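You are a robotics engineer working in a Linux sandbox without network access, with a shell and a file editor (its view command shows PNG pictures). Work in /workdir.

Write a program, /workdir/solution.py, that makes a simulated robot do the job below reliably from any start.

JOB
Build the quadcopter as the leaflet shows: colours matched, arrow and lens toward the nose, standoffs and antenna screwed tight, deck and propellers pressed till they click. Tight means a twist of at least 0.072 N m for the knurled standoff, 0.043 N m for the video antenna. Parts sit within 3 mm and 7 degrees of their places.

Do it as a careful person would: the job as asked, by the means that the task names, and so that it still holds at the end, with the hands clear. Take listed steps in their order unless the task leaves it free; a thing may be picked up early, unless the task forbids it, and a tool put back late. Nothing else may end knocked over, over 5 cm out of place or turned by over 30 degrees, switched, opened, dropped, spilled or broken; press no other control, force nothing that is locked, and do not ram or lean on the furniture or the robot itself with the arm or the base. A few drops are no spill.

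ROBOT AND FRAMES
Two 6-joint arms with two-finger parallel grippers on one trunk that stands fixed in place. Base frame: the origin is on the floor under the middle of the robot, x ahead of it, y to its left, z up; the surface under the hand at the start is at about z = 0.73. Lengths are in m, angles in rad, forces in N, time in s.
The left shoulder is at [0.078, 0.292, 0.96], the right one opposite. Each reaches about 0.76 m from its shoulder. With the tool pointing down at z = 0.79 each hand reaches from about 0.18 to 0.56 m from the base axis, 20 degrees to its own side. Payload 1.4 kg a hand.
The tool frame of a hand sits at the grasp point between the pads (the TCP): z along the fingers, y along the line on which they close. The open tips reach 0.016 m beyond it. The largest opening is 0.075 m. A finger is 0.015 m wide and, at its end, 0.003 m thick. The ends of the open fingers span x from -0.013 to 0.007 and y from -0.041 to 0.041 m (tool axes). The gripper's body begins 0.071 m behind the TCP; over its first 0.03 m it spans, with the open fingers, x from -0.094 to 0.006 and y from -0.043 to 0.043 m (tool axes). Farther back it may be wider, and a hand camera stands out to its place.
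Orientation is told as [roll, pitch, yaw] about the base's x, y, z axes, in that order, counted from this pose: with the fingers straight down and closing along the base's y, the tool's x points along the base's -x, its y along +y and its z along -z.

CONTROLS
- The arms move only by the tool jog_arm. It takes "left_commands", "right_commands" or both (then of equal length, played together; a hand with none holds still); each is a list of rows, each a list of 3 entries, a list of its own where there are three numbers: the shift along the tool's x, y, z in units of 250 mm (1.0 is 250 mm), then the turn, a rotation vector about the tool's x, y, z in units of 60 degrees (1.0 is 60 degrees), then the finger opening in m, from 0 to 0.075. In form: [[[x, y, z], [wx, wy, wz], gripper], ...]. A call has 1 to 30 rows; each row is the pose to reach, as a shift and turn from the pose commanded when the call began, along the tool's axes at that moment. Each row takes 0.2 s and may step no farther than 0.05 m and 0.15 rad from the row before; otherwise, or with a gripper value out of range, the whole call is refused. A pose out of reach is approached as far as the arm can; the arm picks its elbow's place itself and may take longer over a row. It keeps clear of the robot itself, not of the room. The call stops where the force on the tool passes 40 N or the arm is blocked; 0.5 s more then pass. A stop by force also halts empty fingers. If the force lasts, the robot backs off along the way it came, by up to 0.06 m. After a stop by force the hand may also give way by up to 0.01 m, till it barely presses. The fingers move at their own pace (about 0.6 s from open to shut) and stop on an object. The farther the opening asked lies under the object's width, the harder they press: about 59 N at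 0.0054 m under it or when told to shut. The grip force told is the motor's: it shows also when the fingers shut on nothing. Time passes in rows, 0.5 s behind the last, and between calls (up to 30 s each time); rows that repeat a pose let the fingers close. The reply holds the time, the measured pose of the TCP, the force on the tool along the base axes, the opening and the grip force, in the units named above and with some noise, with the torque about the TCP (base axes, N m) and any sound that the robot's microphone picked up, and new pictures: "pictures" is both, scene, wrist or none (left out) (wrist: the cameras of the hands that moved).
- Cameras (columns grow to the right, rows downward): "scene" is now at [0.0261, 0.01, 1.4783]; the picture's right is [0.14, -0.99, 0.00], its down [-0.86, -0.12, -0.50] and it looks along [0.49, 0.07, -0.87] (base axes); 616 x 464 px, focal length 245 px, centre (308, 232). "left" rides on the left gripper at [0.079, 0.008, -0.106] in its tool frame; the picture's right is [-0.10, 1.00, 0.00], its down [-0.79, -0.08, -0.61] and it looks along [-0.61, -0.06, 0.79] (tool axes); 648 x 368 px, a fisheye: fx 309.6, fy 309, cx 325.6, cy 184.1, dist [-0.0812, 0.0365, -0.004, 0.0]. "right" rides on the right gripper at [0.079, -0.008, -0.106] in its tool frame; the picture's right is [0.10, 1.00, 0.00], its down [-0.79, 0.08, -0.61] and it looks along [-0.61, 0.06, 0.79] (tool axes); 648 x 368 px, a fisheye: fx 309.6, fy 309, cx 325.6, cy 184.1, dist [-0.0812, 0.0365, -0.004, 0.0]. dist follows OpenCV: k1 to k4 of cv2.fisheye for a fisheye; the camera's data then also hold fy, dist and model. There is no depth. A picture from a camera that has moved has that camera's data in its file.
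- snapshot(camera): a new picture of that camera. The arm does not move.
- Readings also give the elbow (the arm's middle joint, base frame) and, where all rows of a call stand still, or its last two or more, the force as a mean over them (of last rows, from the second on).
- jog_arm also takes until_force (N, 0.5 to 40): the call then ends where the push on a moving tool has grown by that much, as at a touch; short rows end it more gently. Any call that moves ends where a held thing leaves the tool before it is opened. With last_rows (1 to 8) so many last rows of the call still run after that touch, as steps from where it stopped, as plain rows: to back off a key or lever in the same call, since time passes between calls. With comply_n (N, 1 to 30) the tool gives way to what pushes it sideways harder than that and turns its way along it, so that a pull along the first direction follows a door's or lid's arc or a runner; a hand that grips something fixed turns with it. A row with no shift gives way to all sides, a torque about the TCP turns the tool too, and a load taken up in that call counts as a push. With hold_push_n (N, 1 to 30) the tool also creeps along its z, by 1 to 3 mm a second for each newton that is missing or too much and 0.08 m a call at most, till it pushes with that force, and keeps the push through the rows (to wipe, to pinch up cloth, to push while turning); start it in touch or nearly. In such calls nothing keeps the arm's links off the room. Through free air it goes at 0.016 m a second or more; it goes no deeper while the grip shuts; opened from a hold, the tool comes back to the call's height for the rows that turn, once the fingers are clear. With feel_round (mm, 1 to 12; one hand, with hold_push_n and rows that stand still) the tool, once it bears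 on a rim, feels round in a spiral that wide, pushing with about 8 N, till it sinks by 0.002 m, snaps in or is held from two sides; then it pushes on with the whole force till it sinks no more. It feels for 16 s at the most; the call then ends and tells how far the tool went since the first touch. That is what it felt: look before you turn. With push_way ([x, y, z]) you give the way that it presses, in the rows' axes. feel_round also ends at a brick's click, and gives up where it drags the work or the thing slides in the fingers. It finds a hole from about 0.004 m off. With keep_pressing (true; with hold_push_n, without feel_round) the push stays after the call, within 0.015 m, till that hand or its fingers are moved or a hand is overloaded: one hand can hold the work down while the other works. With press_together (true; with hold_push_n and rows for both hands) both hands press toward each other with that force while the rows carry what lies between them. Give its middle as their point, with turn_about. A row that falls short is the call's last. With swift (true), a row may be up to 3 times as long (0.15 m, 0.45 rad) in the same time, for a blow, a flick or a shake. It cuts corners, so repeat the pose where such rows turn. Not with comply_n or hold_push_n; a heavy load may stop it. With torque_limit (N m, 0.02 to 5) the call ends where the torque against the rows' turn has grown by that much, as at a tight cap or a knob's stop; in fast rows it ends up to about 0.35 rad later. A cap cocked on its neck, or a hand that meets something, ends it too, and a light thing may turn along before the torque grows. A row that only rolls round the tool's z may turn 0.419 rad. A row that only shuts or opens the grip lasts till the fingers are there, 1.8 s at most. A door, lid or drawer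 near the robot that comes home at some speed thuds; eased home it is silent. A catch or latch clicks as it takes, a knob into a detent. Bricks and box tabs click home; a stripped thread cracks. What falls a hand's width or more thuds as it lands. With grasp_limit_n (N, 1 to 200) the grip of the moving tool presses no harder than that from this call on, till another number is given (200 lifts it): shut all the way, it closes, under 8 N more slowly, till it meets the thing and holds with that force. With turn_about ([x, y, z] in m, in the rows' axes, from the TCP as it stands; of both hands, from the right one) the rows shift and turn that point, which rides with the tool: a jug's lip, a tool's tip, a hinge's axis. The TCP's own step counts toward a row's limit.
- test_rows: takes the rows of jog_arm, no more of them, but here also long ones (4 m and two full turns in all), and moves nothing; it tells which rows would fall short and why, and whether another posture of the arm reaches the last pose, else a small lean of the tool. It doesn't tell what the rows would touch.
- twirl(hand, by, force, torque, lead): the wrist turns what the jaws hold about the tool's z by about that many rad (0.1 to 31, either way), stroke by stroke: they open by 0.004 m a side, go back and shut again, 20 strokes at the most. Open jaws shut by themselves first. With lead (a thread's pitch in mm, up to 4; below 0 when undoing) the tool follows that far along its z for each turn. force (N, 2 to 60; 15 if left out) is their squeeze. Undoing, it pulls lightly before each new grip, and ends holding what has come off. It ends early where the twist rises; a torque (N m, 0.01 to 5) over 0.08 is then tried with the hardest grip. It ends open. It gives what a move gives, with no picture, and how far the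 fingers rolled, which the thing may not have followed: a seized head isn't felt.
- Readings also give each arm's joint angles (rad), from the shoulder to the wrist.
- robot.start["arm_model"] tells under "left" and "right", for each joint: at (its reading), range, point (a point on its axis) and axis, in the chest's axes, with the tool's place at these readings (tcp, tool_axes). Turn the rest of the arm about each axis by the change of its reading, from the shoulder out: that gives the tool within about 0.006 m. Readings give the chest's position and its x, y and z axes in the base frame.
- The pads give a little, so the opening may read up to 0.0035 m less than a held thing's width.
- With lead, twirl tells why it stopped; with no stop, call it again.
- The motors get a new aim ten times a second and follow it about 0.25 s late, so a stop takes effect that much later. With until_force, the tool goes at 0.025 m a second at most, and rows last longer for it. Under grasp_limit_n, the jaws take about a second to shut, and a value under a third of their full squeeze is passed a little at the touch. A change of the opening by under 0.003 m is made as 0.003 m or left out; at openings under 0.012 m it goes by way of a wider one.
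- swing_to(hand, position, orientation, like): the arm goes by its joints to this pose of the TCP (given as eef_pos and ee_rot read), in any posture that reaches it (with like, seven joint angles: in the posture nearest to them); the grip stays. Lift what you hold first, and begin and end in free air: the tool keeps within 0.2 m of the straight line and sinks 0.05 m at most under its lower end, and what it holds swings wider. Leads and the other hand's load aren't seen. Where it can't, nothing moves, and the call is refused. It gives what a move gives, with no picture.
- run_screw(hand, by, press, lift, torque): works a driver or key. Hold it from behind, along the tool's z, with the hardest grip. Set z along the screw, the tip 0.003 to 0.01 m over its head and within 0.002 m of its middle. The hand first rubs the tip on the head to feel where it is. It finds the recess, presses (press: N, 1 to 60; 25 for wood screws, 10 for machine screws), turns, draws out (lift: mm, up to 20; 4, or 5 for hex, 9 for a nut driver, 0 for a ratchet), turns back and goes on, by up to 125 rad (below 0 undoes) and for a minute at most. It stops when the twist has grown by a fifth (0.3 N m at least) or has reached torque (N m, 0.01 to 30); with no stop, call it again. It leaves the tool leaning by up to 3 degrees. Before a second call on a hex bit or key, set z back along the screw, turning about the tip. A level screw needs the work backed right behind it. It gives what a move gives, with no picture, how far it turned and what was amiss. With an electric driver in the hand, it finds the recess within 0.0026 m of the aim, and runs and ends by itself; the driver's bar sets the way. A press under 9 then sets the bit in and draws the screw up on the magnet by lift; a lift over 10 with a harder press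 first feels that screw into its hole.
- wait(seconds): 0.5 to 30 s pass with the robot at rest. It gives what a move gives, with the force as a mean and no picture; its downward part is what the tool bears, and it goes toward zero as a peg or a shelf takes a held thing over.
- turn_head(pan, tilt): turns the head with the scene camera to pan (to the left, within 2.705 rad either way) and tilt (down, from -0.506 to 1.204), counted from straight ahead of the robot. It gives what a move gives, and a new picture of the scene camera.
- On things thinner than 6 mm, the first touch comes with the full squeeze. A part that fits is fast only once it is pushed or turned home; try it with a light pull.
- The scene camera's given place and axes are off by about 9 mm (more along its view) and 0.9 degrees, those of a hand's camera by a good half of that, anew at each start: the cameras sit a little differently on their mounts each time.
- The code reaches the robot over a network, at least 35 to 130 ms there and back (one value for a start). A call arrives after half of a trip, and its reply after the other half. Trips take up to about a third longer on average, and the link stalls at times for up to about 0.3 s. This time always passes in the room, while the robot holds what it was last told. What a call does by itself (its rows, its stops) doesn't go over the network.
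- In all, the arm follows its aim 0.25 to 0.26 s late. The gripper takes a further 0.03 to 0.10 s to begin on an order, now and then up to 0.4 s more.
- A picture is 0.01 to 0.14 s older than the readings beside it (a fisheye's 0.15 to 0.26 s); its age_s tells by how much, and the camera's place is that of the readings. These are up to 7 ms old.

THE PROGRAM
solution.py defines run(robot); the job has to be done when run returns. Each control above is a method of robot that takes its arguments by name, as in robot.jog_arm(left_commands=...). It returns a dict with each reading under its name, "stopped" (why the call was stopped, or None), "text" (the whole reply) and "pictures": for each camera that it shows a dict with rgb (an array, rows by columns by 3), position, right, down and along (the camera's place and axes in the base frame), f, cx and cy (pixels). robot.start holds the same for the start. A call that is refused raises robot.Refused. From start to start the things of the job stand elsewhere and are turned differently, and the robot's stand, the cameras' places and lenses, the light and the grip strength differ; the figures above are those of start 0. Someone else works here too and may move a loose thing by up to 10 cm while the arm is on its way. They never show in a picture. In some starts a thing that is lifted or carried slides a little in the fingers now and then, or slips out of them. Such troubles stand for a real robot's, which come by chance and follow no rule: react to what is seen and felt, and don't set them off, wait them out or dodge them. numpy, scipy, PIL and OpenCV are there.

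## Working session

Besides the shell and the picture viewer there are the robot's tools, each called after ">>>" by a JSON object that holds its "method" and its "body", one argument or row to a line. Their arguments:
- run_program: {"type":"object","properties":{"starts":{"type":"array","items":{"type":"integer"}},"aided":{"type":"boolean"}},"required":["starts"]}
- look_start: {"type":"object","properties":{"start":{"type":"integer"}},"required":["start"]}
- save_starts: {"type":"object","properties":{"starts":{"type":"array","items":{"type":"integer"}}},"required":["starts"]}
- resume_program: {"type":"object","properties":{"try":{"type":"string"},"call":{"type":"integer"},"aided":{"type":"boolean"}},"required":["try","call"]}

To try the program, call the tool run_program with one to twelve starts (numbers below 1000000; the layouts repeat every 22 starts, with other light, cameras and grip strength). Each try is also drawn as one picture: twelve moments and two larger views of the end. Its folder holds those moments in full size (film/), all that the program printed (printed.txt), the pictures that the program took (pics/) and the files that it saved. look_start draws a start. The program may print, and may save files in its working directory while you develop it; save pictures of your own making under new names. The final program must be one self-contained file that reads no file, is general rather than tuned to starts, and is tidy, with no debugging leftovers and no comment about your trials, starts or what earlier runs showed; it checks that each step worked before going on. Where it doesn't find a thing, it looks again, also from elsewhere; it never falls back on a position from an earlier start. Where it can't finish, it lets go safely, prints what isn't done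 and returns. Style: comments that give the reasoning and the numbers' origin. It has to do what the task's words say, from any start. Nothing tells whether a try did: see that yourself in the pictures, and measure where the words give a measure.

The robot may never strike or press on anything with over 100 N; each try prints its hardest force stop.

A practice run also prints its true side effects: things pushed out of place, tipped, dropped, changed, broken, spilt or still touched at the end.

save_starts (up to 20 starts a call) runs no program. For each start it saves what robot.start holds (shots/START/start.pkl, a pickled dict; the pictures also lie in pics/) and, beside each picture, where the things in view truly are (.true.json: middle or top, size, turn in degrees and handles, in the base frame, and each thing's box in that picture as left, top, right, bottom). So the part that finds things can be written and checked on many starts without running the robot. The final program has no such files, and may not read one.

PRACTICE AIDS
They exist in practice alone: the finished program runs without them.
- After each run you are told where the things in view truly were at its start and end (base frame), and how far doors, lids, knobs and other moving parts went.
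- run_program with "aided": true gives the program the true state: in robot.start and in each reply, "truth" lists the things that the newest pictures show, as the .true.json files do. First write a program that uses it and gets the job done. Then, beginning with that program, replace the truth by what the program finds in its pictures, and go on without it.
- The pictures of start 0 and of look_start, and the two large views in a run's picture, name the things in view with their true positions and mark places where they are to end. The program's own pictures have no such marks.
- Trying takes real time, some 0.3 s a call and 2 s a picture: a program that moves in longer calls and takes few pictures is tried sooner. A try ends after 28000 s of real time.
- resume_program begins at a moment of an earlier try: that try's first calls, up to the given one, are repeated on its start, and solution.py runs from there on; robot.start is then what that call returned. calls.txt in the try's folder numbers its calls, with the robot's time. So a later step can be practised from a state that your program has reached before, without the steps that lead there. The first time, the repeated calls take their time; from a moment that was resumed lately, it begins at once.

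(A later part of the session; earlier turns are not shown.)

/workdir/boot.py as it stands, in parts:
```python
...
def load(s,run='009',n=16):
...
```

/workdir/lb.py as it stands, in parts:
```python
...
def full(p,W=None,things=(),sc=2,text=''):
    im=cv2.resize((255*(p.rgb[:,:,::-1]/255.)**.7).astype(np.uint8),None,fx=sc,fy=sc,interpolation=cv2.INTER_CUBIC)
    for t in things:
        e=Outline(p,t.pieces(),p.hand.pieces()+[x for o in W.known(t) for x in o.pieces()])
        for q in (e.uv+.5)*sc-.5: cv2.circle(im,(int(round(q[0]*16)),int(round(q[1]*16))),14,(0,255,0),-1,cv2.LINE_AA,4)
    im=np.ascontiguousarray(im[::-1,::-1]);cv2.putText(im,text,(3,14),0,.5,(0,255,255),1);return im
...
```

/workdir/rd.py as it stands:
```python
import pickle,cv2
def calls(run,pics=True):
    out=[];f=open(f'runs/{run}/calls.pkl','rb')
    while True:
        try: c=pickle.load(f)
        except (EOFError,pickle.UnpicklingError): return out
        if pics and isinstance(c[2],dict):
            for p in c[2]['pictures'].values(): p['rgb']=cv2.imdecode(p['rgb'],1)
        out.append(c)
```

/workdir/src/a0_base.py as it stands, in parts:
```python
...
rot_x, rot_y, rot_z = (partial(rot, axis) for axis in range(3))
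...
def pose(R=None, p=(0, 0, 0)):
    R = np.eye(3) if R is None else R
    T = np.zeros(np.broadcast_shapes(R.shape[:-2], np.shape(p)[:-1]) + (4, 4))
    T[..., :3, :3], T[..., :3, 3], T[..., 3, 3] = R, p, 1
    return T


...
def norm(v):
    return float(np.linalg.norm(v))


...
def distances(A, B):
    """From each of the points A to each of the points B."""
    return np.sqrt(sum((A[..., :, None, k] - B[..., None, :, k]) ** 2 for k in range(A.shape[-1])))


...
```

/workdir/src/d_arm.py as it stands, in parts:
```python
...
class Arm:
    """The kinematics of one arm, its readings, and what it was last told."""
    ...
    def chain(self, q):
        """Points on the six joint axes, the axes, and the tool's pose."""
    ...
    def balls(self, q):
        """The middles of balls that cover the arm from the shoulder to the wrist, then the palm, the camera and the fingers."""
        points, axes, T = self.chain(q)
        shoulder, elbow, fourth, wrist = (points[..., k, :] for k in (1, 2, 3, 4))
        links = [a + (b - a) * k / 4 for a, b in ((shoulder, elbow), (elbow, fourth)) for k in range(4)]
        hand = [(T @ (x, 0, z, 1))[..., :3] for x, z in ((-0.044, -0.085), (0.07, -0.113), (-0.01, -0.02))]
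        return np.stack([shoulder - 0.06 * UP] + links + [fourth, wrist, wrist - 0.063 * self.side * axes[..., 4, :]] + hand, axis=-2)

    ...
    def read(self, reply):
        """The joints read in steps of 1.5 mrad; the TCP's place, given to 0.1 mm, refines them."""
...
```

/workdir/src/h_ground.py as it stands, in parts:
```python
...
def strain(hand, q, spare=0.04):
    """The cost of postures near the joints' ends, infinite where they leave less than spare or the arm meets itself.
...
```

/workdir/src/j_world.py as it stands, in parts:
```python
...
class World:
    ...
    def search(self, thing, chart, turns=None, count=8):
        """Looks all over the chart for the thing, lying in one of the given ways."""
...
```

>>> {"method": "run_program", "body": {
  "starts": [44,57]
}}

```text
start 44: the program ran to its end; ended at 52 s after 372 calls; force stops 0; side effects: none; picture: runs/013_start44/film.png
truly, at the start (base frame, m): quadcopter frame middle [0.419, 0.08, 0.745], turned -93.0 degrees; red motor arm middle [0.675, 0.516, 0.748], turned 172.0 degrees; blue motor arm middle [0.349, 0.376, 0.748], turned -159.0 degrees; red motor arm middle [0.476, 0.194, 0.748], turned 89.0 degrees; blue motor arm middle [0.64, 0.387, 0.748], turned 4.0 degrees; arm clamp plate middle [0.364, 0.192, 0.743], turned 51.0 degrees; green power board middle [0.322, -0.055, 0.734], turned -119.0 degrees; flight controller middle [0.627, -0.334, 0.736], turned 48.0 degrees; nose camera middle [0.604, 0.027, 0.741], turned 72.0 degrees; radio receiver middle [0.455, -0.052, 0.739], turned 136.0 degrees; small flight battery middle [0.298, -0.157, 0.743], turned 56.0 degrees; red propeller middle [0.353, 0.442, 0.739], turned -4.0 degrees; blue propeller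 middle [0.344, 0.529, 0.739], turned -45.0 degrees; red propeller middle [0.476, 0.395, 0.739], turned -121.0 degrees; blue propeller middle [0.649, 0.464, 0.739], turned 177.0 degrees; knurled standoff middle [0.659, -0.233, 0.736], turned -136.0 degrees
truly, at the end (base frame, m): quadcopter frame middle [0.419, 0.08, 0.745], turned -93.0 degrees; red motor arm middle [0.675, 0.516, 0.748], turned 172.0 degrees; blue motor arm middle [0.349, 0.376, 0.748], turned -159.0 degrees; red motor arm middle [0.476, 0.194, 0.748], turned 89.0 degrees; blue motor arm middle [0.64, 0.387, 0.748], turned 4.0 degrees; arm clamp plate middle [0.364, 0.192, 0.743], turned 51.0 degrees; green power board middle [0.322, -0.055, 0.734], turned -119.0 degrees; flight controller middle [0.627, -0.334, 0.736], turned 48.0 degrees; nose camera middle [0.604, 0.027, 0.741], turned 72.0 degrees; radio receiver middle [0.455, -0.052, 0.739], turned 136.0 degrees; small flight battery middle [0.298, -0.157, 0.743], turned 56.0 degrees; red propeller middle [0.353, 0.442, 0.739], turned -4.0 degrees; blue propeller middle [0.344, 0.529, 0.739], turned -45.0 degrees; red propeller middle [0.476, 0.395, 0.739], turned -121.0 degrees; blue propeller middle [0.649, 0.464, 0.739], turned 177.0 degrees; knurled standoff middle [0.659, -0.233, 0.736], turned -136.0 degrees
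367

start 57: the program ran to its end; ended at 31 s after 389 calls; force stops 0; side effects: none; picture: runs/013_start57/film.png
truly, at the start (base frame, m): quadcopter frame middle [0.414, 0.174, 0.745], turned -171.0 degrees; red motor arm middle [0.297, 0.262, 0.748], turned 58.0 degrees; blue motor arm middle [0.343, 0.402, 0.748], turned 27.0 degrees; red motor arm middle [0.481, 0.359, 0.754], turned 99.0 degrees; blue motor arm middle [0.561, 0.187, 0.748], turned 49.0 degrees; arm clamp plate middle [0.374, -0.073, 0.745], turned -23.0 degrees; green power board middle [0.417, 0.026, 0.734], turned -81.0 degrees; flight controller middle [0.337, 0.025, 0.736], turned 66.0 degrees; nose camera middle [0.294, -0.034, 0.741], turned 51.0 degrees; radio receiver middle [0.468, 0.026, 0.739], turned -155.0 degrees; small flight battery middle [0.675, -0.3, 0.743], turned -18.0 degrees; red propeller middle [0.436, 0.534, 0.739], turned 171.0 degrees; blue propeller middle [0.722, 0.313, 0.739], turned 175.0 degrees; red propeller middle [0.298, 0.52, 0.739], turned -37.0 degrees; blue propeller middle [0.561, 0.484, 0.739], turned -5.0 degrees; knurled standoff middle [0.489, -0.253, 0.736], turned -110.0 degrees
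truly, at the end (base frame, m): quadcopter frame middle [0.414, 0.174, 0.745], turned -171.0 degrees; red motor arm middle [0.297, 0.262, 0.748], turned 58.0 degrees; blue motor arm middle [0.343, 0.402, 0.748], turned 27.0 degrees; red motor arm middle [0.481, 0.359, 0.754], turned 99.0 degrees; blue motor arm middle [0.561, 0.187, 0.748], turned 49.0 degrees; arm clamp plate middle [0.374, -0.073, 0.745], turned -23.0 degrees; green power board middle [0.417, 0.026, 0.734], turned -81.0 degrees; flight controller middle [0.337, 0.025, 0.736], turned 66.0 degrees; nose camera middle [0.294, -0.034, 0.741], turned 51.0 degrees; radio receiver middle [0.468, 0.026, 0.739], turned -155.0 degrees; small flight battery middle [0.675, -0.3, 0.743], turned -18.0 degrees; red propeller middle [0.436, 0.534, 0.739], turned 171.0 degrees; blue propeller middle [0.722, 0.313, 0.739], turned 175.0 degrees; red propeller middle [0.298, 0.52, 0.739], turned -37.0 degrees; blue propeller middle [0.561, 0.484, 0.739], turned -5.0 degrees; knurled standoff middle [0.489, -0.253, 0.736], turned -110.0 degrees
384
```

```bash
cd /workdir && cat > t5.py <<'E'
import pickle,re,collections
O=sum([pickle.load(open('runs/013_start%d/probe.pkl'%s,'rb')) for s in (44,57)],[])
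for o in O[:4]: print(o[2] if isinstance(o[2],str) else {k:str(v)[:600] for k,v in o[2].items() if k=='text'})
cnt=collections.Counter()
for o in O:
    t=o[2] if isinstance(o[2],str) else o[2]['text']
    for m in set(re.findall(r'row \d+: ([^;)]*)',t)): cnt[re.sub(r'[\d.]+','N',m)]+=1
print(cnt)
E
./py t5.py
```

```text
{'text': "left hand would fall short: row 23, 24, 25, 26, 27, 28, 29, 30 (row 23: the arm would meet the robot's body; short by 0.004 m and 0.0 rad; no clear posture reaches the last pose from here)"}
{'text': "left hand would fall short: row 25, 26, 27, 28, 29, 30 (row 25: the arm would meet the robot's body; short by 0.003 m and 0.0 rad; no clear posture reaches the last pose from here)"}
{'text': "left hand would fall short: row 14, 15, 16, 17, 18, 19, 20, 21, 22, 23, 24, 25, 26, 27, 28, 29, 30 (row 14: the arm would meet the robot's body; short by 0.007 m and 0.0 rad; no clear posture reaches the last pose from here)"}
{'text': "left hand would fall short: row 23, 24, 25, 26 (row 23: the arm would meet the robot's body; short by 0.011 m and 0.0 rad; no clear posture reaches the last pose from here)"}
Counter({"the arm would meet the robot's body": 622, 'joint N at its end (N is at the shoulder': 1})
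```

```bash
cd /workdir && cat > body.py <<'E'
exec(open('dev.py').read())
import re
O=sum([pickle.load(open('runs/013_start%d/probe.pkl'%s,'rb')) for s in (44,57)],[])
r=pickle.load(open('shots/0/start.pkl','rb'));A=Arm('right',r)
B=[];F=[]
for h,q,r in O:
    m=re.search(r"\(row (\d+): the arm would meet the robot's body; short by ([\d.]+)",r['text'])
    if not m:
        if 'short' not in r['text']: F+=list(q[1:])
        continue
    k=int(m[1])-1
    if k<3: continue
    F+=list(q[1:k]);f=np.clip(1-float(m[2])/.00875,-.5,1);B.append(q[k-1]+f*(q[k]-q[k-1]))
B=np.array(B);F=np.array(F)
E
cat > t5.py <<'E'
exec(open('body.py').read())
print(len(B),len(F))
P,ax,T=A.chain(B);cam=(T@(0.079,0,-.106,1))[:,:3];palm=(T@(-.044,0,-.1,1))[:,:3]
im=np.full((700,1500,3),255,np.uint8)
def put(k,x,y,c): cv2.circle(im,(int(k*375+x*1100-20),int(y)),2,c,-1)
col=lambda v:tuple(int(x) for x in cv2.applyColorMap(np.uint8([[np.clip(v,0,1)*255]]),cv2.COLORMAP_JET)[0,0])
for k,X in enumerate((P[:,4],cam,T[:,:3,3],P[:,3])):
    for g in (.1,.15,.2,.25,.3): cv2.line(im,(int(k*375+g*1100-20),0),(int(k*375+g*1100-20),700),(200,200,200))
    for g in np.arange(-.3,.31,.1): cv2.line(im,(0,int(350-g*1000)),(1500,int(350-g*1000)),(200,200,200))
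    for x in X: put(k,x[0],350-x[1]*1000,col((x[2]-.75)/.4))
cv2.imwrite('v/a.png',im)
E
./py t5.py
```

```text
613 14473
```

View /workdir/v/a.png

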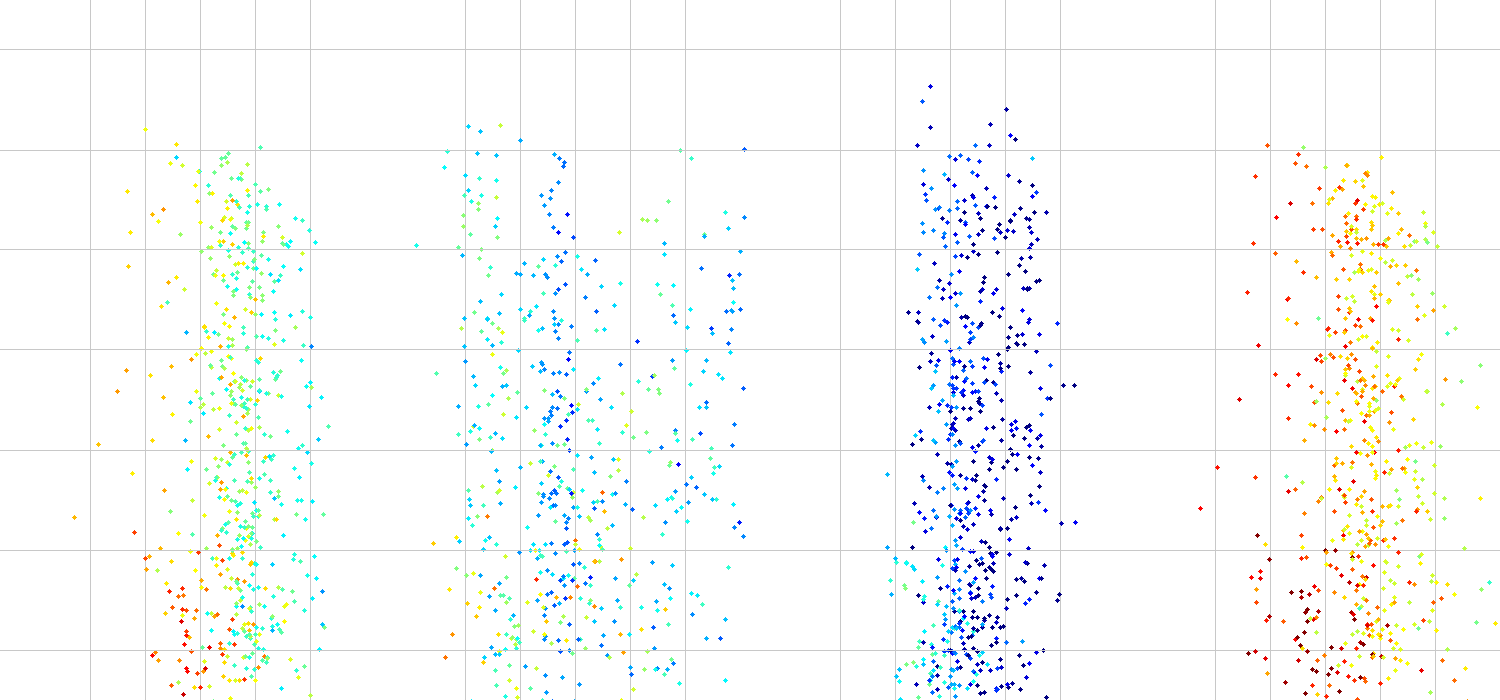

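```bash
cd /workdir && cat > t5.py <<'E'
exec(open('body.py').read())
from scipy.optimize import least_squares
np.set_printoptions(precision=3,suppress=True,linewidth=200)
class H: arm=A
sb=strain(H,B,-.1);print('self',np.isinf(sb).sum())
bl=A.balls(B);apart=distances(bl[..., :8, :], bl[..., 12:14, :]).min(axis=(-1, -2));print(np.percentile(apart,[0,1,5,10,20,50]))
bl=A.balls(F);print(np.percentile(distances(bl[..., :8, :], bl[..., 12:14, :]).min(axis=(-1, -2)),[0,1,5,10,20,50]))
def frames(q):
    P,ax,T=A.chain(q);R4=rot_z(q[:,0])@rot_y(q[:,1]+q[:,2]+q[:,3]);return [T,pose(R4,P[:,4]),pose(R4@rot_x(q[:,4]-np.pi/2),P[:,4])]
FB,FF=frames(B),frames(F[::3])
init=[(0,(.07,0,-.113,.04)),(0,(-.044,0,-.085,.06)),(0,(-.01,0,-.02,.03)),(0,(-.044,.04,-.085,.04)),(0,(-.044,-.04,-.085,.04)),(0,(-.08,0,-.085,.04)),(1,(-.063,0,0,.042)),(1,(0,0,-.074,.042)),(0,(-.044,0,-.166,.04))]
def D(Fr,x):
    X0,Z0,Z1=x[:3];out=[]
    for (k,_),s in zip(init,x[3:].reshape(-1,4)):
        p=(Fr[k]@np.r_[s[:3],1])[:,:3];dx=p[:,0]-X0;dz=np.maximum(p[:,2]-Z0,Z1-p[:,2]);out.append(np.hypot(np.maximum(dx,0),np.maximum(dz,0))+np.minimum(np.maximum(dx,dz),0)-s[3])
    return np.array(out).T
for z1 in (.5,.86):
    x0=np.r_[.14,.89,z1,np.ravel([s for _,s in init])]
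    f=lambda x:np.r_[D(FB,x).min(1),np.minimum(D(FF,x).min(1),0),(x-x0)*.05]
    r=least_squares(f,x0,loss='soft_l1',f_scale=.002,max_nfev=60);x=r.x;d=D(FB,x)
    print(r.cost,x[:3]);print(np.c_[x[3:].reshape(-1,4),np.bincount(d.argmin(1),minlength=len(init))]);print(np.percentile(d.min(1),[0,5,25,50,75,90,95,99,100]),np.percentile(D(FF,x).min(1),[0,.1,1]))
bad=d.min(1)>.008;print(np.c_[B[bad],d.min(1)[bad],apart[bad]][:25])
E
./py t5.py
```

```text
self 84
[0.05  0.06  0.078 0.1   0.124 0.183]
[0.049 0.086 0.122 0.139 0.163 0.201]
0.006672651399694502 [0.132 0.853 0.5  ]
[[  0.097  -0.009  -0.131   0.039 105.   ]
 [ -0.094  -0.064  -0.062   0.03   14.   ]
 [ -0.002  -0.035   0.007   0.042 109.   ]
 [ -0.011   0.039  -0.029   0.056 196.   ]
 [ -0.004  -0.05   -0.053   0.047  70.   ]
 [ -0.09    0.06   -0.063   0.036 117.   ]
 [ -0.061   0.011   0.005   0.054   1.   ]
 [ -0.      0.     -0.074   0.042   0.   ]
 [ -0.053  -0.001  -0.168   0.05    1.   ]]
[-0.015 -0.007 -0.001  0.     0.003  0.01   0.036  0.05   0.062] [-0.021 -0.014 -0.003]
0.0064633832249450926 [0.13  0.85  0.798]
[[  0.098  -0.009  -0.13    0.041 107.   ]
 [ -0.093  -0.062  -0.064   0.036  15.   ]
 [ -0.001  -0.034   0.008   0.046 103.   ]
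 [ -0.013   0.037  -0.035   0.062 198.   ]
 [ -0.004  -0.05   -0.053   0.049  74.   ]
 [ -0.092   0.061  -0.061   0.037 113.   ]
 [ -0.063  -0.     -0.      0.042   0.   ]
 [  0.     -0.     -0.074   0.042   0.   ]
 [ -0.046  -0.     -0.167   0.06    3.   ]]
[-0.017 -0.006 -0.001  0.     0.003  0.012  0.035  0.049  0.06 ] [-0.022 -0.015 -0.003]
[[ 0.818  0.112  2.205  0.872  1.119 -1.35   0.01   0.232]
 [ 1.073  0.533  1.633  0.868  1.332 -0.077  0.014  0.184]
 [ 0.107 -0.182  2.492  0.938  1.691 -0.754  0.012  0.119]
 [-0.16  -0.356  2.376  1.013  1.333  0.1    0.054  0.082]
 [-0.271 -0.438  2.715  0.778  1.694  1.728  0.009  0.13 ]
 [-0.547 -0.663  2.399  1.349  1.633  1.534  0.041  0.122]
 [-0.033 -0.245  2.42   0.877  1.586  0.125  0.053  0.077]
 [-0.027 -0.312  2.374  1.396  1.393 -1.637  0.038  0.124]
 [-0.129 -0.495  2.323  1.319  1.571 -0.033  0.048  0.062]
 [-0.026 -0.826  2.715  0.949  1.517 -1.743  0.011  0.104]
 [ 0.09   0.435  2.233  1.085  1.72   0.037  0.01   0.096]
 [ 0.542 -0.034  2.496  0.673  1.582  0.086  0.008  0.081]
 [-0.504 -0.59   2.398  1.352  1.488  1.329  0.043  0.122]
 [-0.382 -0.444  2.465  1.174  1.471  1.943  0.044  0.129]
 [-0.148 -0.568  2.408  1.322  1.565  1.899  0.043  0.123]
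 [-0.343 -0.566  2.326  1.353  1.602  0.731  0.05   0.11 ]
 [ 1.095  0.461  1.725  0.933  1.544  0.359  0.009  0.18 ]
 [ 0.653  0.291  2.673  0.071  1.69  -0.525  0.01   0.122]
 [-0.447 -0.609  2.376  1.314  1.782  1.219  0.039  0.134]
 [ 0.418 -0.543  2.569  1.096  1.53  -1.676  0.02   0.114]
 [ 1.04   0.782  1.407  0.679  0.899 -0.199  0.015  0.207]
 [-0.303 -0.049  2.404  0.898  1.561 -0.049  0.021  0.078]
 [-0.167 -0.485  2.471  1.229  1.368 -1.53   0.034  0.121]
 [-0.162 -0.55   2.417  1.323  1.417  1.512  0.041  0.121]
 [-0.264 -0.432  2.399  1.354  1.494  1.519  0.033  0.121]]
```

```bash
cd /workdir && cat > t5.py <<'E'
exec(open('body.py').read())
from scipy.optimize import least_squares
np.set_printoptions(precision=3,suppress=True,linewidth=200)
bl=A.balls(B);apart=distances(bl[..., :8, :], bl[..., 12:14, :]).min(axis=(-1, -2))
def frames(q):
    P,ax,T=A.chain(q);return T,P
FB,FF=frames(B),frames(F[::3])
init=[(.097,0,-.131,.04),(-.09,.06,-.063,.035),(0,.035,0,.04),(-.005,.05,-.05,.045),(-.044,0,-.12,.06),(-.05,.06,-.06,.04)]
def seg(p,a,b):
    t=np.clip(((p-a)*(b-a)).sum(-1)/((b-a)**2).sum(-1),0,1)[...,None];return np.linalg.norm(p-a-t*(b-a),axis=-1)
def D(Fr,x):
    T,P=Fr;X0,Z0,Z1,R,H,RU=x[:6];out=[]
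    for i,s in enumerate(x[6:].reshape(-1,4)):
        o=[]
        for m in (1,-1) if i else (1,):
            p=(T@np.r_[s[:3]*(1,m,1),1])[:,:3];dx=p[:,0]-X0;dz=np.maximum(p[:,2]-Z0,Z1-p[:,2])
            o.append([np.hypot(np.maximum(dx,0),np.maximum(dz,0))+np.minimum(np.maximum(dx,dz),0)-s[3],seg(p,A.base*(1,1,0)+(0,0,.85),A.base*(1,1,0)+(0,0,H))-R-s[3],seg(p,P[:,1],P[:,2])-RU-s[3]])
        out+=list(np.min(o,axis=0))
    return np.array(out).T
x0=np.r_[.13,.85,.8,.05,.95,.04,np.ravel(init)]
f=lambda x:np.r_[D(FB,x).min(1),np.minimum(D(FF,x).min(1),0),(x-x0)*.05]
r=least_squares(f,x0,loss='soft_l1',f_scale=.002,max_nfev=60);x=r.x;d=D(FB,x)
print(r.cost,x[:6]);print(np.c_[x[6:].reshape(-1,4),np.bincount(d.argmin(1),minlength=3*len(init)).reshape(-1,3)]);print(np.percentile(d.min(1),[0,5,25,50,75,90,95,99,100]),np.percentile(D(FF,x).min(1),[0,.1,1]))
bad=d.min(1)>.008;print(np.c_[B[bad],d.min(1)[bad],apart[bad],d.argmin(1)[bad]][:25])
for s in (57,46,58,45,49):
    last=-9
    for c in calls('012_start%d'%s,False):
        r=c[2]
        if isinstance(r,dict) and ('out of reach' in r['text'] or 'near the robot' in r['text']):
            if c[5]-last>5:
                h='left' if 'left_commands' in c[1] else 'right';d=D(frames(np.delete(r[h+'_joint angles'],2)[None]),x);print('%d/%d %.0f(%d) gap %.0f'%(s,c[5],d.min()*1e3,d.argmin(),r[h+'_finger_gap']*1e3),end='; ')
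            last=c[5]
E
./py t5.py
```

```text
0.0011101188945866502 [0.156 0.857 0.796 0.02  0.951 0.039]
[[  0.083  -0.008  -0.127   0.025  90.      0.     28.   ]
 [ -0.086   0.055  -0.062   0.019 111.      0.      8.   ]
 [ -0.002   0.038   0.001   0.02  129.      0.      2.   ]
 [ -0.002   0.052  -0.056   0.022 163.      0.     21.   ]
 [ -0.045  -0.     -0.115   0.053   5.      0.      0.   ]
 [ -0.036   0.028  -0.059   0.046  45.      0.     11.   ]]
[-0.012 -0.003 -0.001  0.     0.001  0.003  0.004  0.006  0.012] [-0.007 -0.005 -0.001]
[[-0.017  0.08   2.698  0.315  1.499 -0.058  0.012  0.06   0.   ]
 [ 1.145  0.658  1.515  0.875  1.118 -1.383  0.009  0.235  6.   ]
 [-0.039 -0.28   2.795  0.27   1.435 -0.078  0.011  0.058  2.   ]]
57/169 -5(3) gap 18; 57/216 2(0) gap 59; 46/45 0(0) gap 57; 46/119 -27(15) gap 24; 46/174 9(15) gap 65; 46/226 -18(3) gap 35; 46/243 -8(6) gap 35; 46/336 -12(9) gap 20; 58/236 8(0) gap 19; 45/100 3(3) gap 22; 45/129 1(0) gap 15; 45/152 4(0) gap 15; 45/160 4(0) gap 15; 45/166 4(0) gap 15; 45/175 -3(3) gap 22; 45/196 -2(0) gap 18; 49/88 1(0) gap 15; 
```

```bash
cd /workdir; cat src/h_ground.py src/i_grips.py src/c_parts.py
```

```text
# ---------------------------------------------------------------------------
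# Room for the hands. The table is a map of heights, so a hand that clears it at
# the bottom of its way also clears it all the way straight down and up.
# ---------------------------------------------------------------------------

def hand_skin():
    """Points on the hand with the side of their finger (or 0) and their distance from the tips, sparser with that."""
    body = [box(-94, 7, -44, 44, -101, -61, ""), rod(-44, 0, 30, -140, -101, ""), box(0, 70, -12, 12, -123, -107, ""),
            turned(box(-16, 16, -25, 25, -16, 16, ""), rot_y(-38 * DEG), (84, 0, -113))]
    random, found = np.random.default_rng(0), []
    for side, solids in ((1, finger_solids(1)), (-1, finger_solids(-1)), (0, body)):
        shape = Shape([(points, "finger") for points, _ in solids])
        faces = np.vstack([points[ConvexHull(points).simplices] for points, _ in solids]) * MM
        points = np.vstack([shape.corners, shape.points, *(random.dirichlet(np.ones(3), 60) @ faces)])
        while len(points):
            away = norm(points[0] - (0, 0, 0.016))
            found.append((*points[0], side, away))
            points = points[np.linalg.norm(points - points[0], axis=1) > 0.0017 + 0.11 * away]
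    return np.array(found)


SKIN = hand_skin()
CLEARANCES = np.array([0.8, 1.6, 2.6, 4, 6, 9, 13, 18, 24]) * MM
CRAMPED = np.array([np.inf, 7, 3.5, 1.6, 0.7, 0.25, 0])  # the cost of passing only so many of these clearances


def disc(radius):
    x = np.arange(-int(radius), int(radius) + 1)
    return (np.hypot(x, x[:, None]) <= radius).astype(np.uint8)


class Ground:
    """Heights over the table in tenths of a mm, on cells of 1 mm."""

    def __init__(self, pieces, low, high):
        self.low = np.array(low, float)
        self.top = np.zeros(np.rint((high - self.low) / MM).astype(int), np.uint16)
        self.wide = None
        for shape, T in pieces:
            corners = apply(T, shape.corners)[:, :2]
            a, b = self.cells(corners.min(axis=0)), np.add(self.cells(corners.max(axis=0)), 1)
            x, y = np.meshgrid(*[self.low[k] + np.arange(a[k], b[k]) * MM for k in (0, 1)], indexing="ij")
            self.fill((slice(a[0], b[0]), slice(a[1], b[1])), heights(shape, T, x, y)[0])

    def cells(self, points):
        return tuple(np.clip(((points[..., k] - float(self.low[k])) * 1000 + 0.5).astype(np.int32), 0, self.top.shape[k] - 1) for k in (0, 1))

    def fill(self, where, z):
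        self.top[where] = np.maximum(self.top[where], (z - TABLE) * 1e4)

    def wall_in(self, table):
        """A wall may stand at the table's right edge, and other furniture a little beyond its left one."""
        half = SHAPES["table"].high[1]
        self.fill(np.s_[:, :self.cells(table - half + 0.003)[1]], 2.0)
        self.fill(np.s_[:, self.cells(table + half + 0.13)[1]:], TABLE + 0.15)

    def widen(self):
        """The map widened by each clearance, and raised by a part of it."""
        layers, top, done = [], self.top, 0
        for r in CLEARANCES / MM:
            top = cv2.dilate(self.top, disc(r + 0.3)) if r < 5 else cv2.dilate(top, disc(r - done))
            layers.append(top + (top > 0) * np.uint16(4 * r))
            done = r
        self.wide = np.array(layers).ravel()
        self.widest = cv2.dilate(self.top, np.ones((2 * int(BALLS[0] / MM) + 13,) * 2, np.uint8))

    def passes(self, points, away):
        """How many clearances each set of points passes. Points far from the fingertips, whose place is
        less sure, begin at a wider one."""
        if self.wide is None:
            self.widen()
        i, j = self.cells(points)
        index = i * self.top.shape[1] + j + (np.digitize(away, (0.022, 0.045, 0.075)) * self.top.size).astype(np.int32)
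        z = (points[..., 2] - TABLE) * 1e4
        passed, left = np.zeros(len(points), int), np.arange(len(points))
        for k in range(len(CRAMPED) - 1, 0, -1):
            clear = (self.wide.take(index[left] + (k - 1) * self.top.size) <= z[left]).all(axis=1)
            passed[left[clear]], left = k, left[~clear]
        return passed

    def cramp(self, poses, gaps):
        """The cost of the hand's lack of room at each pose."""
        cost = np.zeros(len(poses))
        for k in range(0, len(poses), 500):
            T, gap = poses[k:k + 500].astype(np.float32), np.broadcast_to(gaps, len(poses))[k:k + 500]
            points = np.c_[SKIN[:, :3], np.ones(len(SKIN)), SKIN[:, 3]].astype(np.float32) @ np.concatenate(
                [T[:, :3].transpose(0, 2, 1), (T[:, :3, 1] * gap[:, None] / 2)[:, None].astype(np.float32)], axis=1)
            points[..., 2] -= 0.03 * np.maximum(SKIN[:, 4] - 0.01, 0)
            lowest = points[..., 2].min(axis=1) - TABLE
            cost[k:k + 500] = np.inf
            above = np.flatnonzero(lowest > 0)
            cost[k + above] = CRAMPED[self.passes(points[above], SKIN[:, 4])] + 0.8 * np.exp(-lowest[above] / 0.0015)
        return cost

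    def bars(self, balls):
        """Whether the links and motors of each arm come too near."""
        if self.wide is None:
            self.widen()
        return (self.widest[self.cells(balls[..., 4:12, :])] > (balls[..., 4:12, 2] - BALLS[0] - TABLE) * 1e4).any(axis=-1)

    def room(self):
        """From each cell to the nearest that isn't bare."""
        return cv2.distanceTransform((self.top == 0).astype(np.uint8), cv2.DIST_L2, 3) * MM


def strain(hand, q, spare=0.04):
    """The cost of postures near the joints' ends, infinite where they leave less than spare or the arm meets itself.
    The elbow is kept from straightening and folding, and the fourth joint from where it sticks."""
    low, high = JOINT_LOW.copy(), JOINT_HIGH + 0 * q
    low[2], high[..., 2], high[..., 3] = 0.42, 2.54, np.clip(1.34 + 0.3 * (q[..., 2] - 0.8), 1.34, 1.46)
    margin = np.minimum(q - low, high - q) - spare
    balls = hand.arm.balls(q)
    apart = distances(balls[..., :8, :], balls[..., 12:14, :]).min(axis=(-1, -2)) - 0.085 - spare / 4
    cost = 1.5 * (np.maximum(1 - margin / 0.25, 0) ** 2).sum(axis=-1) + 1.5 * np.maximum(1 - apart / 0.04, 0) ** 2
    return np.where((margin.min(axis=-1) < 0) | (apart < 0), np.inf, cost)


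def between_arms(balls, others):
    """The room between two arms."""
    return (distances(balls[..., 7:, :], others[..., 4:, :]) - BALLS[7:, None] - BALLS[4:]).min(axis=(-1, -2))


# ---------------------------------------------------------------------------
# The ways to hold each thing, and the ways it can lie.
# ---------------------------------------------------------------------------

def across_y(width, x0, x1, z0, z1):
    """Two faces for the pads: the pose of a rectangle midway between them, its size, and their distance (mm)."""
    return [(pose(None, np.array([(x0 + x1) / 2, 0, (z0 + z1) / 2]) * MM), (x1 - x0, z1 - z0), width)]


def spun(pinches, turn, x=0):
    return [(pose(rot_z(turn), (x * MM, 0, 0)) @ T, size, width) for T, size, width in pinches]


def across_x(*numbers):
    return spun(across_y(*numbers), np.pi / 2)


def all_round(width, z0, z1, x=0):
    return [pinch for k in range(8) for pinch in spun(across_y(width, -1.5, 1.5, z0, z1), k * np.pi / 8, x)]


def square(width, z0, z1):
    return across_y(width, -width / 2, width / 2, z0, z1) + across_x(width, -width / 2, width / 2, z0, z1)


PINCHES = {
    "frame": across_x(64, -34, 34, BED - 3, BED) + across_x(29, 47, 73, BED, BED + 9) + across_x(33, -65, -43, BED, BED + 8),
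    "clamp plate": square(58, 0, 3),
    "standoff": all_round(12, 0, 30) + [(pose(rot_x(np.pi / 2), (0, 0, 18 * MM)), (7, 7), 36)],
    "power board": square(36, 0, 8.8),
    "flight controller": square(36, 0, 11.5),
    "receiver": across_y(16, -13, 13, 0, 19) + across_x(26, -8, 8, 0, 19),
    "nose camera": across_x(22, -11, 11, 0, 22.4),
    "antenna": all_round(15, 55.8, 70.8),
    "deck": across_x(37.6, -34, 34, 3, 12.6) + across_y(68, -18, 18, 3, 12.6),
    "battery": across_x(30, -28, 28, 1.6, 25.7) + across_y(60, -13, 13, 1.6, 25.7),
}
for _colour in ("red", "blue"):
    PINCHES[_colour + " arm"] = across_y(15.9, 42, 71, BED, BED + 5.2) + all_round(27.4, 24, 37, MOTOR)
    PINCHES[_colour + " propeller"] = all_round(13.1, 0, 12)
PAD_MIDDLE = np.array([-0.0015, 0, 0.010])  # of the circle that fits into the end of a pad
SPARE = 0.0035  # between an open finger and the thing
# What is screwed is held from straight above, with the fingertips at this height (mm): on a standoff, over the plate's pins.
SCREWED = {"standoff": 24.3, "antenna": 58}


def centre_of_mass(shape):
    return np.average(shape.middles, axis=0, weights=[ConvexHull(points).volume for points, _ in shape.solids])


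@lru_cache(None)
def grips(kind):
    """The tool's poses in the thing's axes, the widths, and the costs. A grip is the better the more
    of the pads it uses, against turning too, and the nearer it is to the middle of the weight."""
    x, z = (v.ravel() for v in np.meshgrid(np.arange(-25, 6, 1.0), np.arange(-8.5, 16, 1.0)))
    pad = np.c_[x, 0 * x, z][x > -7.4 - 0.736 * (16 - z)] * MM - PAD_MIDDLE
    leans = np.array([rot_y(k * 7.5 * DEG) @ DOWN @ flip for k in range(48) for flip in (np.eye(3), rot_z(np.pi))])
    weight, found, known = centre_of_mass(SHAPES[kind]), [], {}
    for T, size, width in PINCHES[kind]:
        if size not in known:
            half = np.array(size) / 2
            u = np.linspace(-1, 1, 2 * int(min(half[0] / 4, 3)) + 3) * (half[0] - 2) if half[0] > 4 else (-4.6, -3.3, 0, 3.3, 4.6)
            v = np.linspace(-half[1] + min(6.3, half[1] * 4), half[1] + 4.8, 5 + int(half[1] / 2))
            spots = np.array([(a, 0, b) for a in u for b in v]) * MM
            on = (pad @ leans.transpose(0, 2, 1))[:, None] + spots[:, None]
            inside = (np.abs(on[..., ::2]) < half * MM).all(axis=-1)
            area = inside.sum(axis=-1)
            # On a narrow face the pad needn't reach beyond the middle.
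            i, j = np.nonzero((area >= 12) & ((half[0] > 4) | (np.outer(leans[:, 0, 2], spots[:, 0]) < -0.3 * np.abs(spots[:, 0]) + 1e-9)))
            on, inside, area = on[i, j], inside[i, j, :, None], area[i, j]
            middle = (on * inside).sum(axis=1) / area[:, None]
            lever_arm = np.sqrt((((on - middle[:, None]) * inside) ** 2).sum(axis=(1, 2)) / area)
            known[size] = pose(leans[i], spots[j] - leans[i] @ PAD_MIDDLE), middle, 25 / area + 0.003 / lever_arm
        poses, middle, cost = known[size]
        off = np.linalg.norm(apply(T, middle) - weight, axis=1)
        found.append((T @ poses, np.full(len(cost), width * MM), cost + off / 0.04 + (size[0] < 8 and width > 20) * 3))
    if kind in SCREWED:
        poses = pose(rot_z(np.arange(24) * 15 * DEG) @ DOWN, (0, 0, (SCREWED[kind] + 16) * MM))
        found.append((poses, np.full(24, PINCHES[kind][0][2] * MM), np.full(24, 2.0)))
    return [np.concatenate(column) for column in zip(*found)]


@lru_cache(None)
def rests(kind):
    """The turns in which the thing lies stably, the most upright first: on those faces of its hull that its weight is over."""
    shape = SHAPES[kind]
    hull, weight = ConvexHull(shape.corners), centre_of_mass(shape)
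    normals, offsets = hull.equations[:, :3], hull.equations[:, 3]
    feet = weight - normals * (normals @ weight + offsets)[:, None]
    stable = (feet @ normals.T + offsets).max(axis=1) < 1e-6
    areas = np.linalg.norm(np.cross(*np.diff(shape.corners[hull.simplices], axis=1).transpose(1, 0, 2)), axis=1)
    areas = (normals @ normals.T > 0.9995) @ areas
    downs = []
    for i in np.argsort(-areas):
        if stable[i] and areas[i] > areas.max() / 8 and all((spins(kind) @ normals[i] @ down).max() < np.cos(20 * DEG) for down in downs):
            downs.append(normals[i])
    return [swing(down, -UP) if down[2] < 0.999 else rot_x(np.pi) for down in sorted(downs, key=lambda down: down[2])]


# ---------------------------------------------------------------------------
# The things of the job, measured in close pictures (mm). Each has z up as it
# is built in; the frame's nose, the arrow and the lens point along y.
# ---------------------------------------------------------------------------

DIAGONALS = [np.pi / 4 + k * np.pi / 2 for k in range(4)]
PATCHES = ["red", "blue", "red", "blue"]
STUD, PEG, PIN, MOTOR = 33.94, 16.97, 18.38, 127.3  # from the frame's middle, along a diagonal
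BED = 14.3  # the frame's upper face
# The leaflet is an A3 sheet; the middles of its figures and of its blank spots, leftward and upward.
LEAFLET_LEAN = rot_y(30 * DEG)
FIGURES = [(164, 219), (-159, 222), (164, 120), (83, 132), (4, 132), (-78, 125), (-159, 130), (165, 36), (42, 50), (-119, 46)]
BLANKS = [(102, 78), (-18, 78), (102, 18), (-18, 18), (-60, 46), (-180, 46), (192, 18), (138, 18), (110, 156), (32, 156),
          (-24, 156), (108, 106), (56, 106), (-22, 106), (-130, 282), (-180, 282), (-60, 20), (-180, 76)]


def fourfold(*solids):
    return [turned(solid, rot_z(a)) for a in DIAGONALS for solid in solids]


def post(x, r, z0, z1, paint="steel"):
    return lathe(x, 0, [(r, z0), (r, z1 - 1), (r - 1, z1)], paint, 12)


def hole(x, r, z):
    return rod(x, 0, r, z, z + 0.05, "hole", 12)


def frame_solids():
    body = [(s * x, t * y) for s in (1, -1) for t in (1, -1) for x, y in ((32, 34), (18, 42.5))]
    solids = [prism(body, BED - 3, BED, "black"), box(-18, 18, -88, 78, BED - 3, BED, "black")]
    solids += [turned(box(10, 38.2, -6.15, 6.15, BED, BED + 0.1, paint), rot_z(a))
               for a, paint in zip(DIAGONALS, PATCHES)]
    solids += fourfold(post(STUD, 2, BED, BED + 16.5), post(PEG, 1.6, BED, BED + 6.3),
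                       rod(34.5, 0, 5.7, 0, BED - 3, "hole"))
    solids += [box(-11.6, 11.6, y - 4.7, y + 4.7, 0, BED - 3, "hole") for y in (64, -72)]
    solids += fence(12, 49, 73, 2.5, BED, BED + 9, "orange")[:3] + [box(-12, 12, 73, 75.5, BED, BED + 4.3, "orange")]
    solids += fence(14, -63, -45, 2.5, BED, BED + 8, "orange")
    return solids + [rod(0, -79, 6, BED, BED + 4, "brass"), rod(0, -79, 2.7, BED + 4, BED + 10, "brass", 12)]


def motor_arm_solids(paint):
    """Along x, with the origin where the frame's middle will be."""
    top = BED + 5.2
    return [box(11, MOTOR, -7.95, 7.95, BED, top, "black"), rod(MOTOR, 0, 14.9, BED - 0.3, top - 0.3, "black", 24),
            rod(MOTOR, 0, 13.4, top - 0.3, 24, "hole", 24),
            lathe(MOTOR, 0, [(13.7, 24), (13.7, 37), (11.5, 39.1)], paint, 24), post(MOTOR, 2, 39.1, 47),
            box(71.9, 84.2, -8.4, 8.4, BED - 0.45, top + 0.45, paint), hole(PEG, 2.2, top), hole(STUD, 2.2, top),
            lathe(MOTOR, 0, [(8.5, -0.3), (11.1, BED - 0.3)], "hole")]


def propeller_solids(paint, twist):
    blade = np.array([(x, s * w, 3.44 + s * w * twist + d) for x, w in ((5.6, 4.1), (27.7, 8), (50, 5.9), (62, 1.95))
                      for s in (1, -1) for d in (-0.6, 0.6)]), paint
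    return [lathe(0, 0, [(6.55, 0), (6.55, 12), (5.6, 15.2), (3.1, 17.3)], paint), blade, turned(blade, rot_z(np.pi))]


def battery_solids():
    e = 1.6
    body = [(s * (15 - a), t * (30 - b), z) for s in (1, -1) for t in (1, -1)
            for a, b, d in ((0, e, e), (e, 0, e), (e, e, 0)) for z in (d, 27.3 - d)]
    return [(np.array(body), "pack"), box(-11.2, 11.2, -23.4, 23.4, 27.3, 27.4, "print")]


def power_board_solids():
    chips = [box(x - 2.4, x + 2.4, y - 2, y + 2, 8.8, 8.9, "chip") for x in (-7, 0, 7) for y in (-13, -5, 5, 13)]
    pads = [box(x - 2.1, x + 2.1, -9.5, 9.5, 8.8, 8.9, "pad") for x in (-15.6, 15.6)]
    return [box(-18, 18, -18, 18, 0, 7.4, "slate"), box(-18, 18, -18, 18, 7.4, 8.8, "green")] + chips + pads + fourfold(hole(PIN, 1.75, 8.8))


def finger_solids(side):
    """One finger in the tool's axes, with its pad at y = 0."""
    kink = [(-25.8, 0.6, -9), (-25.8, 3.6, -9), (6, 0.5, -9), (6, 6.5, -9)]
    tip = [(x, y, z) for x, z in ((-7.4, 16), (4.5, 16), (6, 14)) for y in (0.4, 2.7)]
    back = [(-48, 0.9, -39.2), (-48, 11, -39.2), (-48, 2.4, -60), (-48, 22, -60)]
    root = [(5.7, 0.7, -60), (6.8, 22.9, -51), (6, 25.8, -60)]
    slide = [(x, y, z) for x, z in ((-62, -47), (-95, -54), (-95, -66), (-48, -66)) for y in (0, 20)]
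    return [turned((np.array(points, float) * [1, side, 1], "finger"), rot_y(0.5 * DEG), (0.3, 0, 0))
            for points in (tip + kink, kink + back + root, back + slide)]


SHAPES = {
    "frame": Shape(frame_solids()),
    "red arm": Shape(motor_arm_solids("red")),
    "blue arm": Shape(motor_arm_solids("blue")),
    "clamp plate": Shape([box(-29, 29, -29, 29, 0, 3, "grey")] + fourfold(hole(STUD, 2.2, 3), rod(PIN, 0, 1.3, 3, 25.5, "steel", 12))),
    "standoff": Shape([lathe(0, 0, [(5.2, 0), (6, 8), (6, 22), (5.2, 30)], "brass"), post(0, 2, 30, 36), hole(0, 2.2, -0.05)]),
    "power board": Shape(power_board_solids()),
    "flight controller": Shape([box(-18, 18, -18, 18, 0, 11.5, "purple"), box(-3.5, 3.5, -15, 1, 11.5, 11.6, "label"),
                                prism([(-9.8, 1), (9.8, 1), (0, 15.4)], 11.5, 11.6, "label")] + fourfold(hole(PIN, 1.8, 11.5))),
    "receiver": Shape([box(-13, 13, -8, 8, 0, 19, "yellow")]),
    "nose camera": Shape([box(-11, 11, -11, 11, 0, 22.4, "white"), turned(rod(0, 0, 6.4, 11, 22.3, "hole"), rot_x(-np.pi / 2), (0, 0, 12.5))]),
    "antenna": Shape([lathe(0, 0, [(6, 0), (6, 8), (3.3, 10.7)], "brass"), rod(0, 0, 2.25, 10.7, 54.3, "black", 12),
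                      lathe(0, 0, [(6, 54.3), (7.5, 55.8), (7.5, 70.8), (6, 72.3)], "teal")]),
    "deck": Shape([box(-29, 29, -35, 35, 0, 3, "black")] + fence(15.8, -31, 31, 3, 3, 12.6, "orange") + fourfold(hole(STUD, 2.75, 3))),
    "battery": Shape(battery_solids()),
    "red propeller": Shape(propeller_solids("red", 0.32)),
    "blue propeller": Shape(propeller_solids("blue", -0.32)),
    "bar": Shape([box(-111.5, 111.5, -12.5, 12.5, 0, 11.5, "white")], 2.5),
    "stand": Shape([box(-102.5, 102.5, -35, 35, 0, 2, "white")] + [box(x - 20.5, x + 20.5, -20.5, 20.5, 2, 11, "white") for x in (-57, 57)], 2.5),
    "rack": Shape([box(-113, 113, -20, 20, 0, 2, "white")] + [rod(46 * k, 0, 1.5, 2, 8, "white", 6) for k in range(-2, 3)], 2.5),
    "leaflet": Shape([turned(box(0, 1, -210, 210, 0, 297, "white"), LEAFLET_LEAN)], 8),
    "table": Shape([box(-352, 352, -510, 510, -25, 0, "table")], 8),
}
# The things and their numbers, those that are easiest to tell first.
KINDS = {"frame": 1, "red arm": 2, "blue arm": 2, "red propeller": 2, "blue propeller": 2, "deck": 1,
         "flight controller": 1, "power board": 1, "receiver": 1, "battery": 1, "antenna": 1, "standoff": 4,
         "clamp plate": 1, "stand": 1, "bar": 1, "rack": 1, "nose camera": 1}
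FIXED = ("stand", "bar", "rack", "leaflet")
LANDMARKS = ("frame", "red propeller", "blue propeller", "power board", "receiver", "battery")
SYMMETRY = {"clamp plate": 4, "power board": 2, "receiver": 2, "battery": 2, "deck": 2, "red propeller": 2,
            "blue propeller": 2, "standoff": 16, "antenna": 16, "stand": 2, "bar": 2, "rack": 2}
# In how many turns each is tried once it is found, as its outline from above hardly tells them apart.
TURNS = {"frame": 2, "flight controller": 4, "power board": 2, "receiver": 6, "nose camera": 12, "battery": 4}
# Where things go: what bears them, their places on it (mm), and from how far above these they are guided.
CORNERS = [(STUD * np.cos(a), STUD * np.sin(a)) for a in DIAGONALS]
SEATS = {
    "red arm": ("frame", [pose(rot_z(a)) for a in DIAGONALS[::2]], 16.5),
    "blue arm": ("frame", [pose(rot_z(a)) for a in DIAGONALS[1::2]], 16.5),
    "clamp plate": ("frame", [pose(None, (0, 0, 19.5 * MM))], 11.3),
    "standoff": ("frame", [pose(None, np.array([x, y, 22.5]) * MM) for x, y in CORNERS], 8.3),
    "power board": ("clamp plate", [pose(None, (0, 0, 3 * MM))], 22.5),
    "flight controller": ("clamp plate", [pose(None, (0, 0, 11.8 * MM))], 13.7),
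    "receiver": ("frame", [pose(None, np.array([0, -54, BED]) * MM)], 8),
    "nose camera": ("frame", [pose(None, np.array([0, 61, BED]) * MM)], 9),
    "antenna": ("frame", [pose(None, np.array([0, -79, BED + 4]) * MM)], 6),
    "deck": ("frame", [pose(None, (0, 0, 52.5 * MM))], 6),
    "battery": ("deck", [pose(None, (0, 0, 3 * MM))], 9.6),
    "red propeller": ("red arm", [pose(None, np.array([MOTOR, 0, 39.1]) * MM)], 8),
    "blue propeller": ("blue arm", [pose(None, np.array([MOTOR, 0, 39.1]) * MM)], 8),
}
FINGERS = [Shape(finger_solids(side), 1.5) for side in (1, -1)]
PALM = Shape([box(-94, 7, -44, 44, -84, -61, "finger"), rod(-44, 0, 30, -198, -84, "finger")], 8)
for _finger in FINGERS:  # only the free ends are true enough to be fitted
    _finger.rank[(_finger.points[:, 2] < -0.05) | (_finger.points[:, 0] < -0.04)] = np.inf
```

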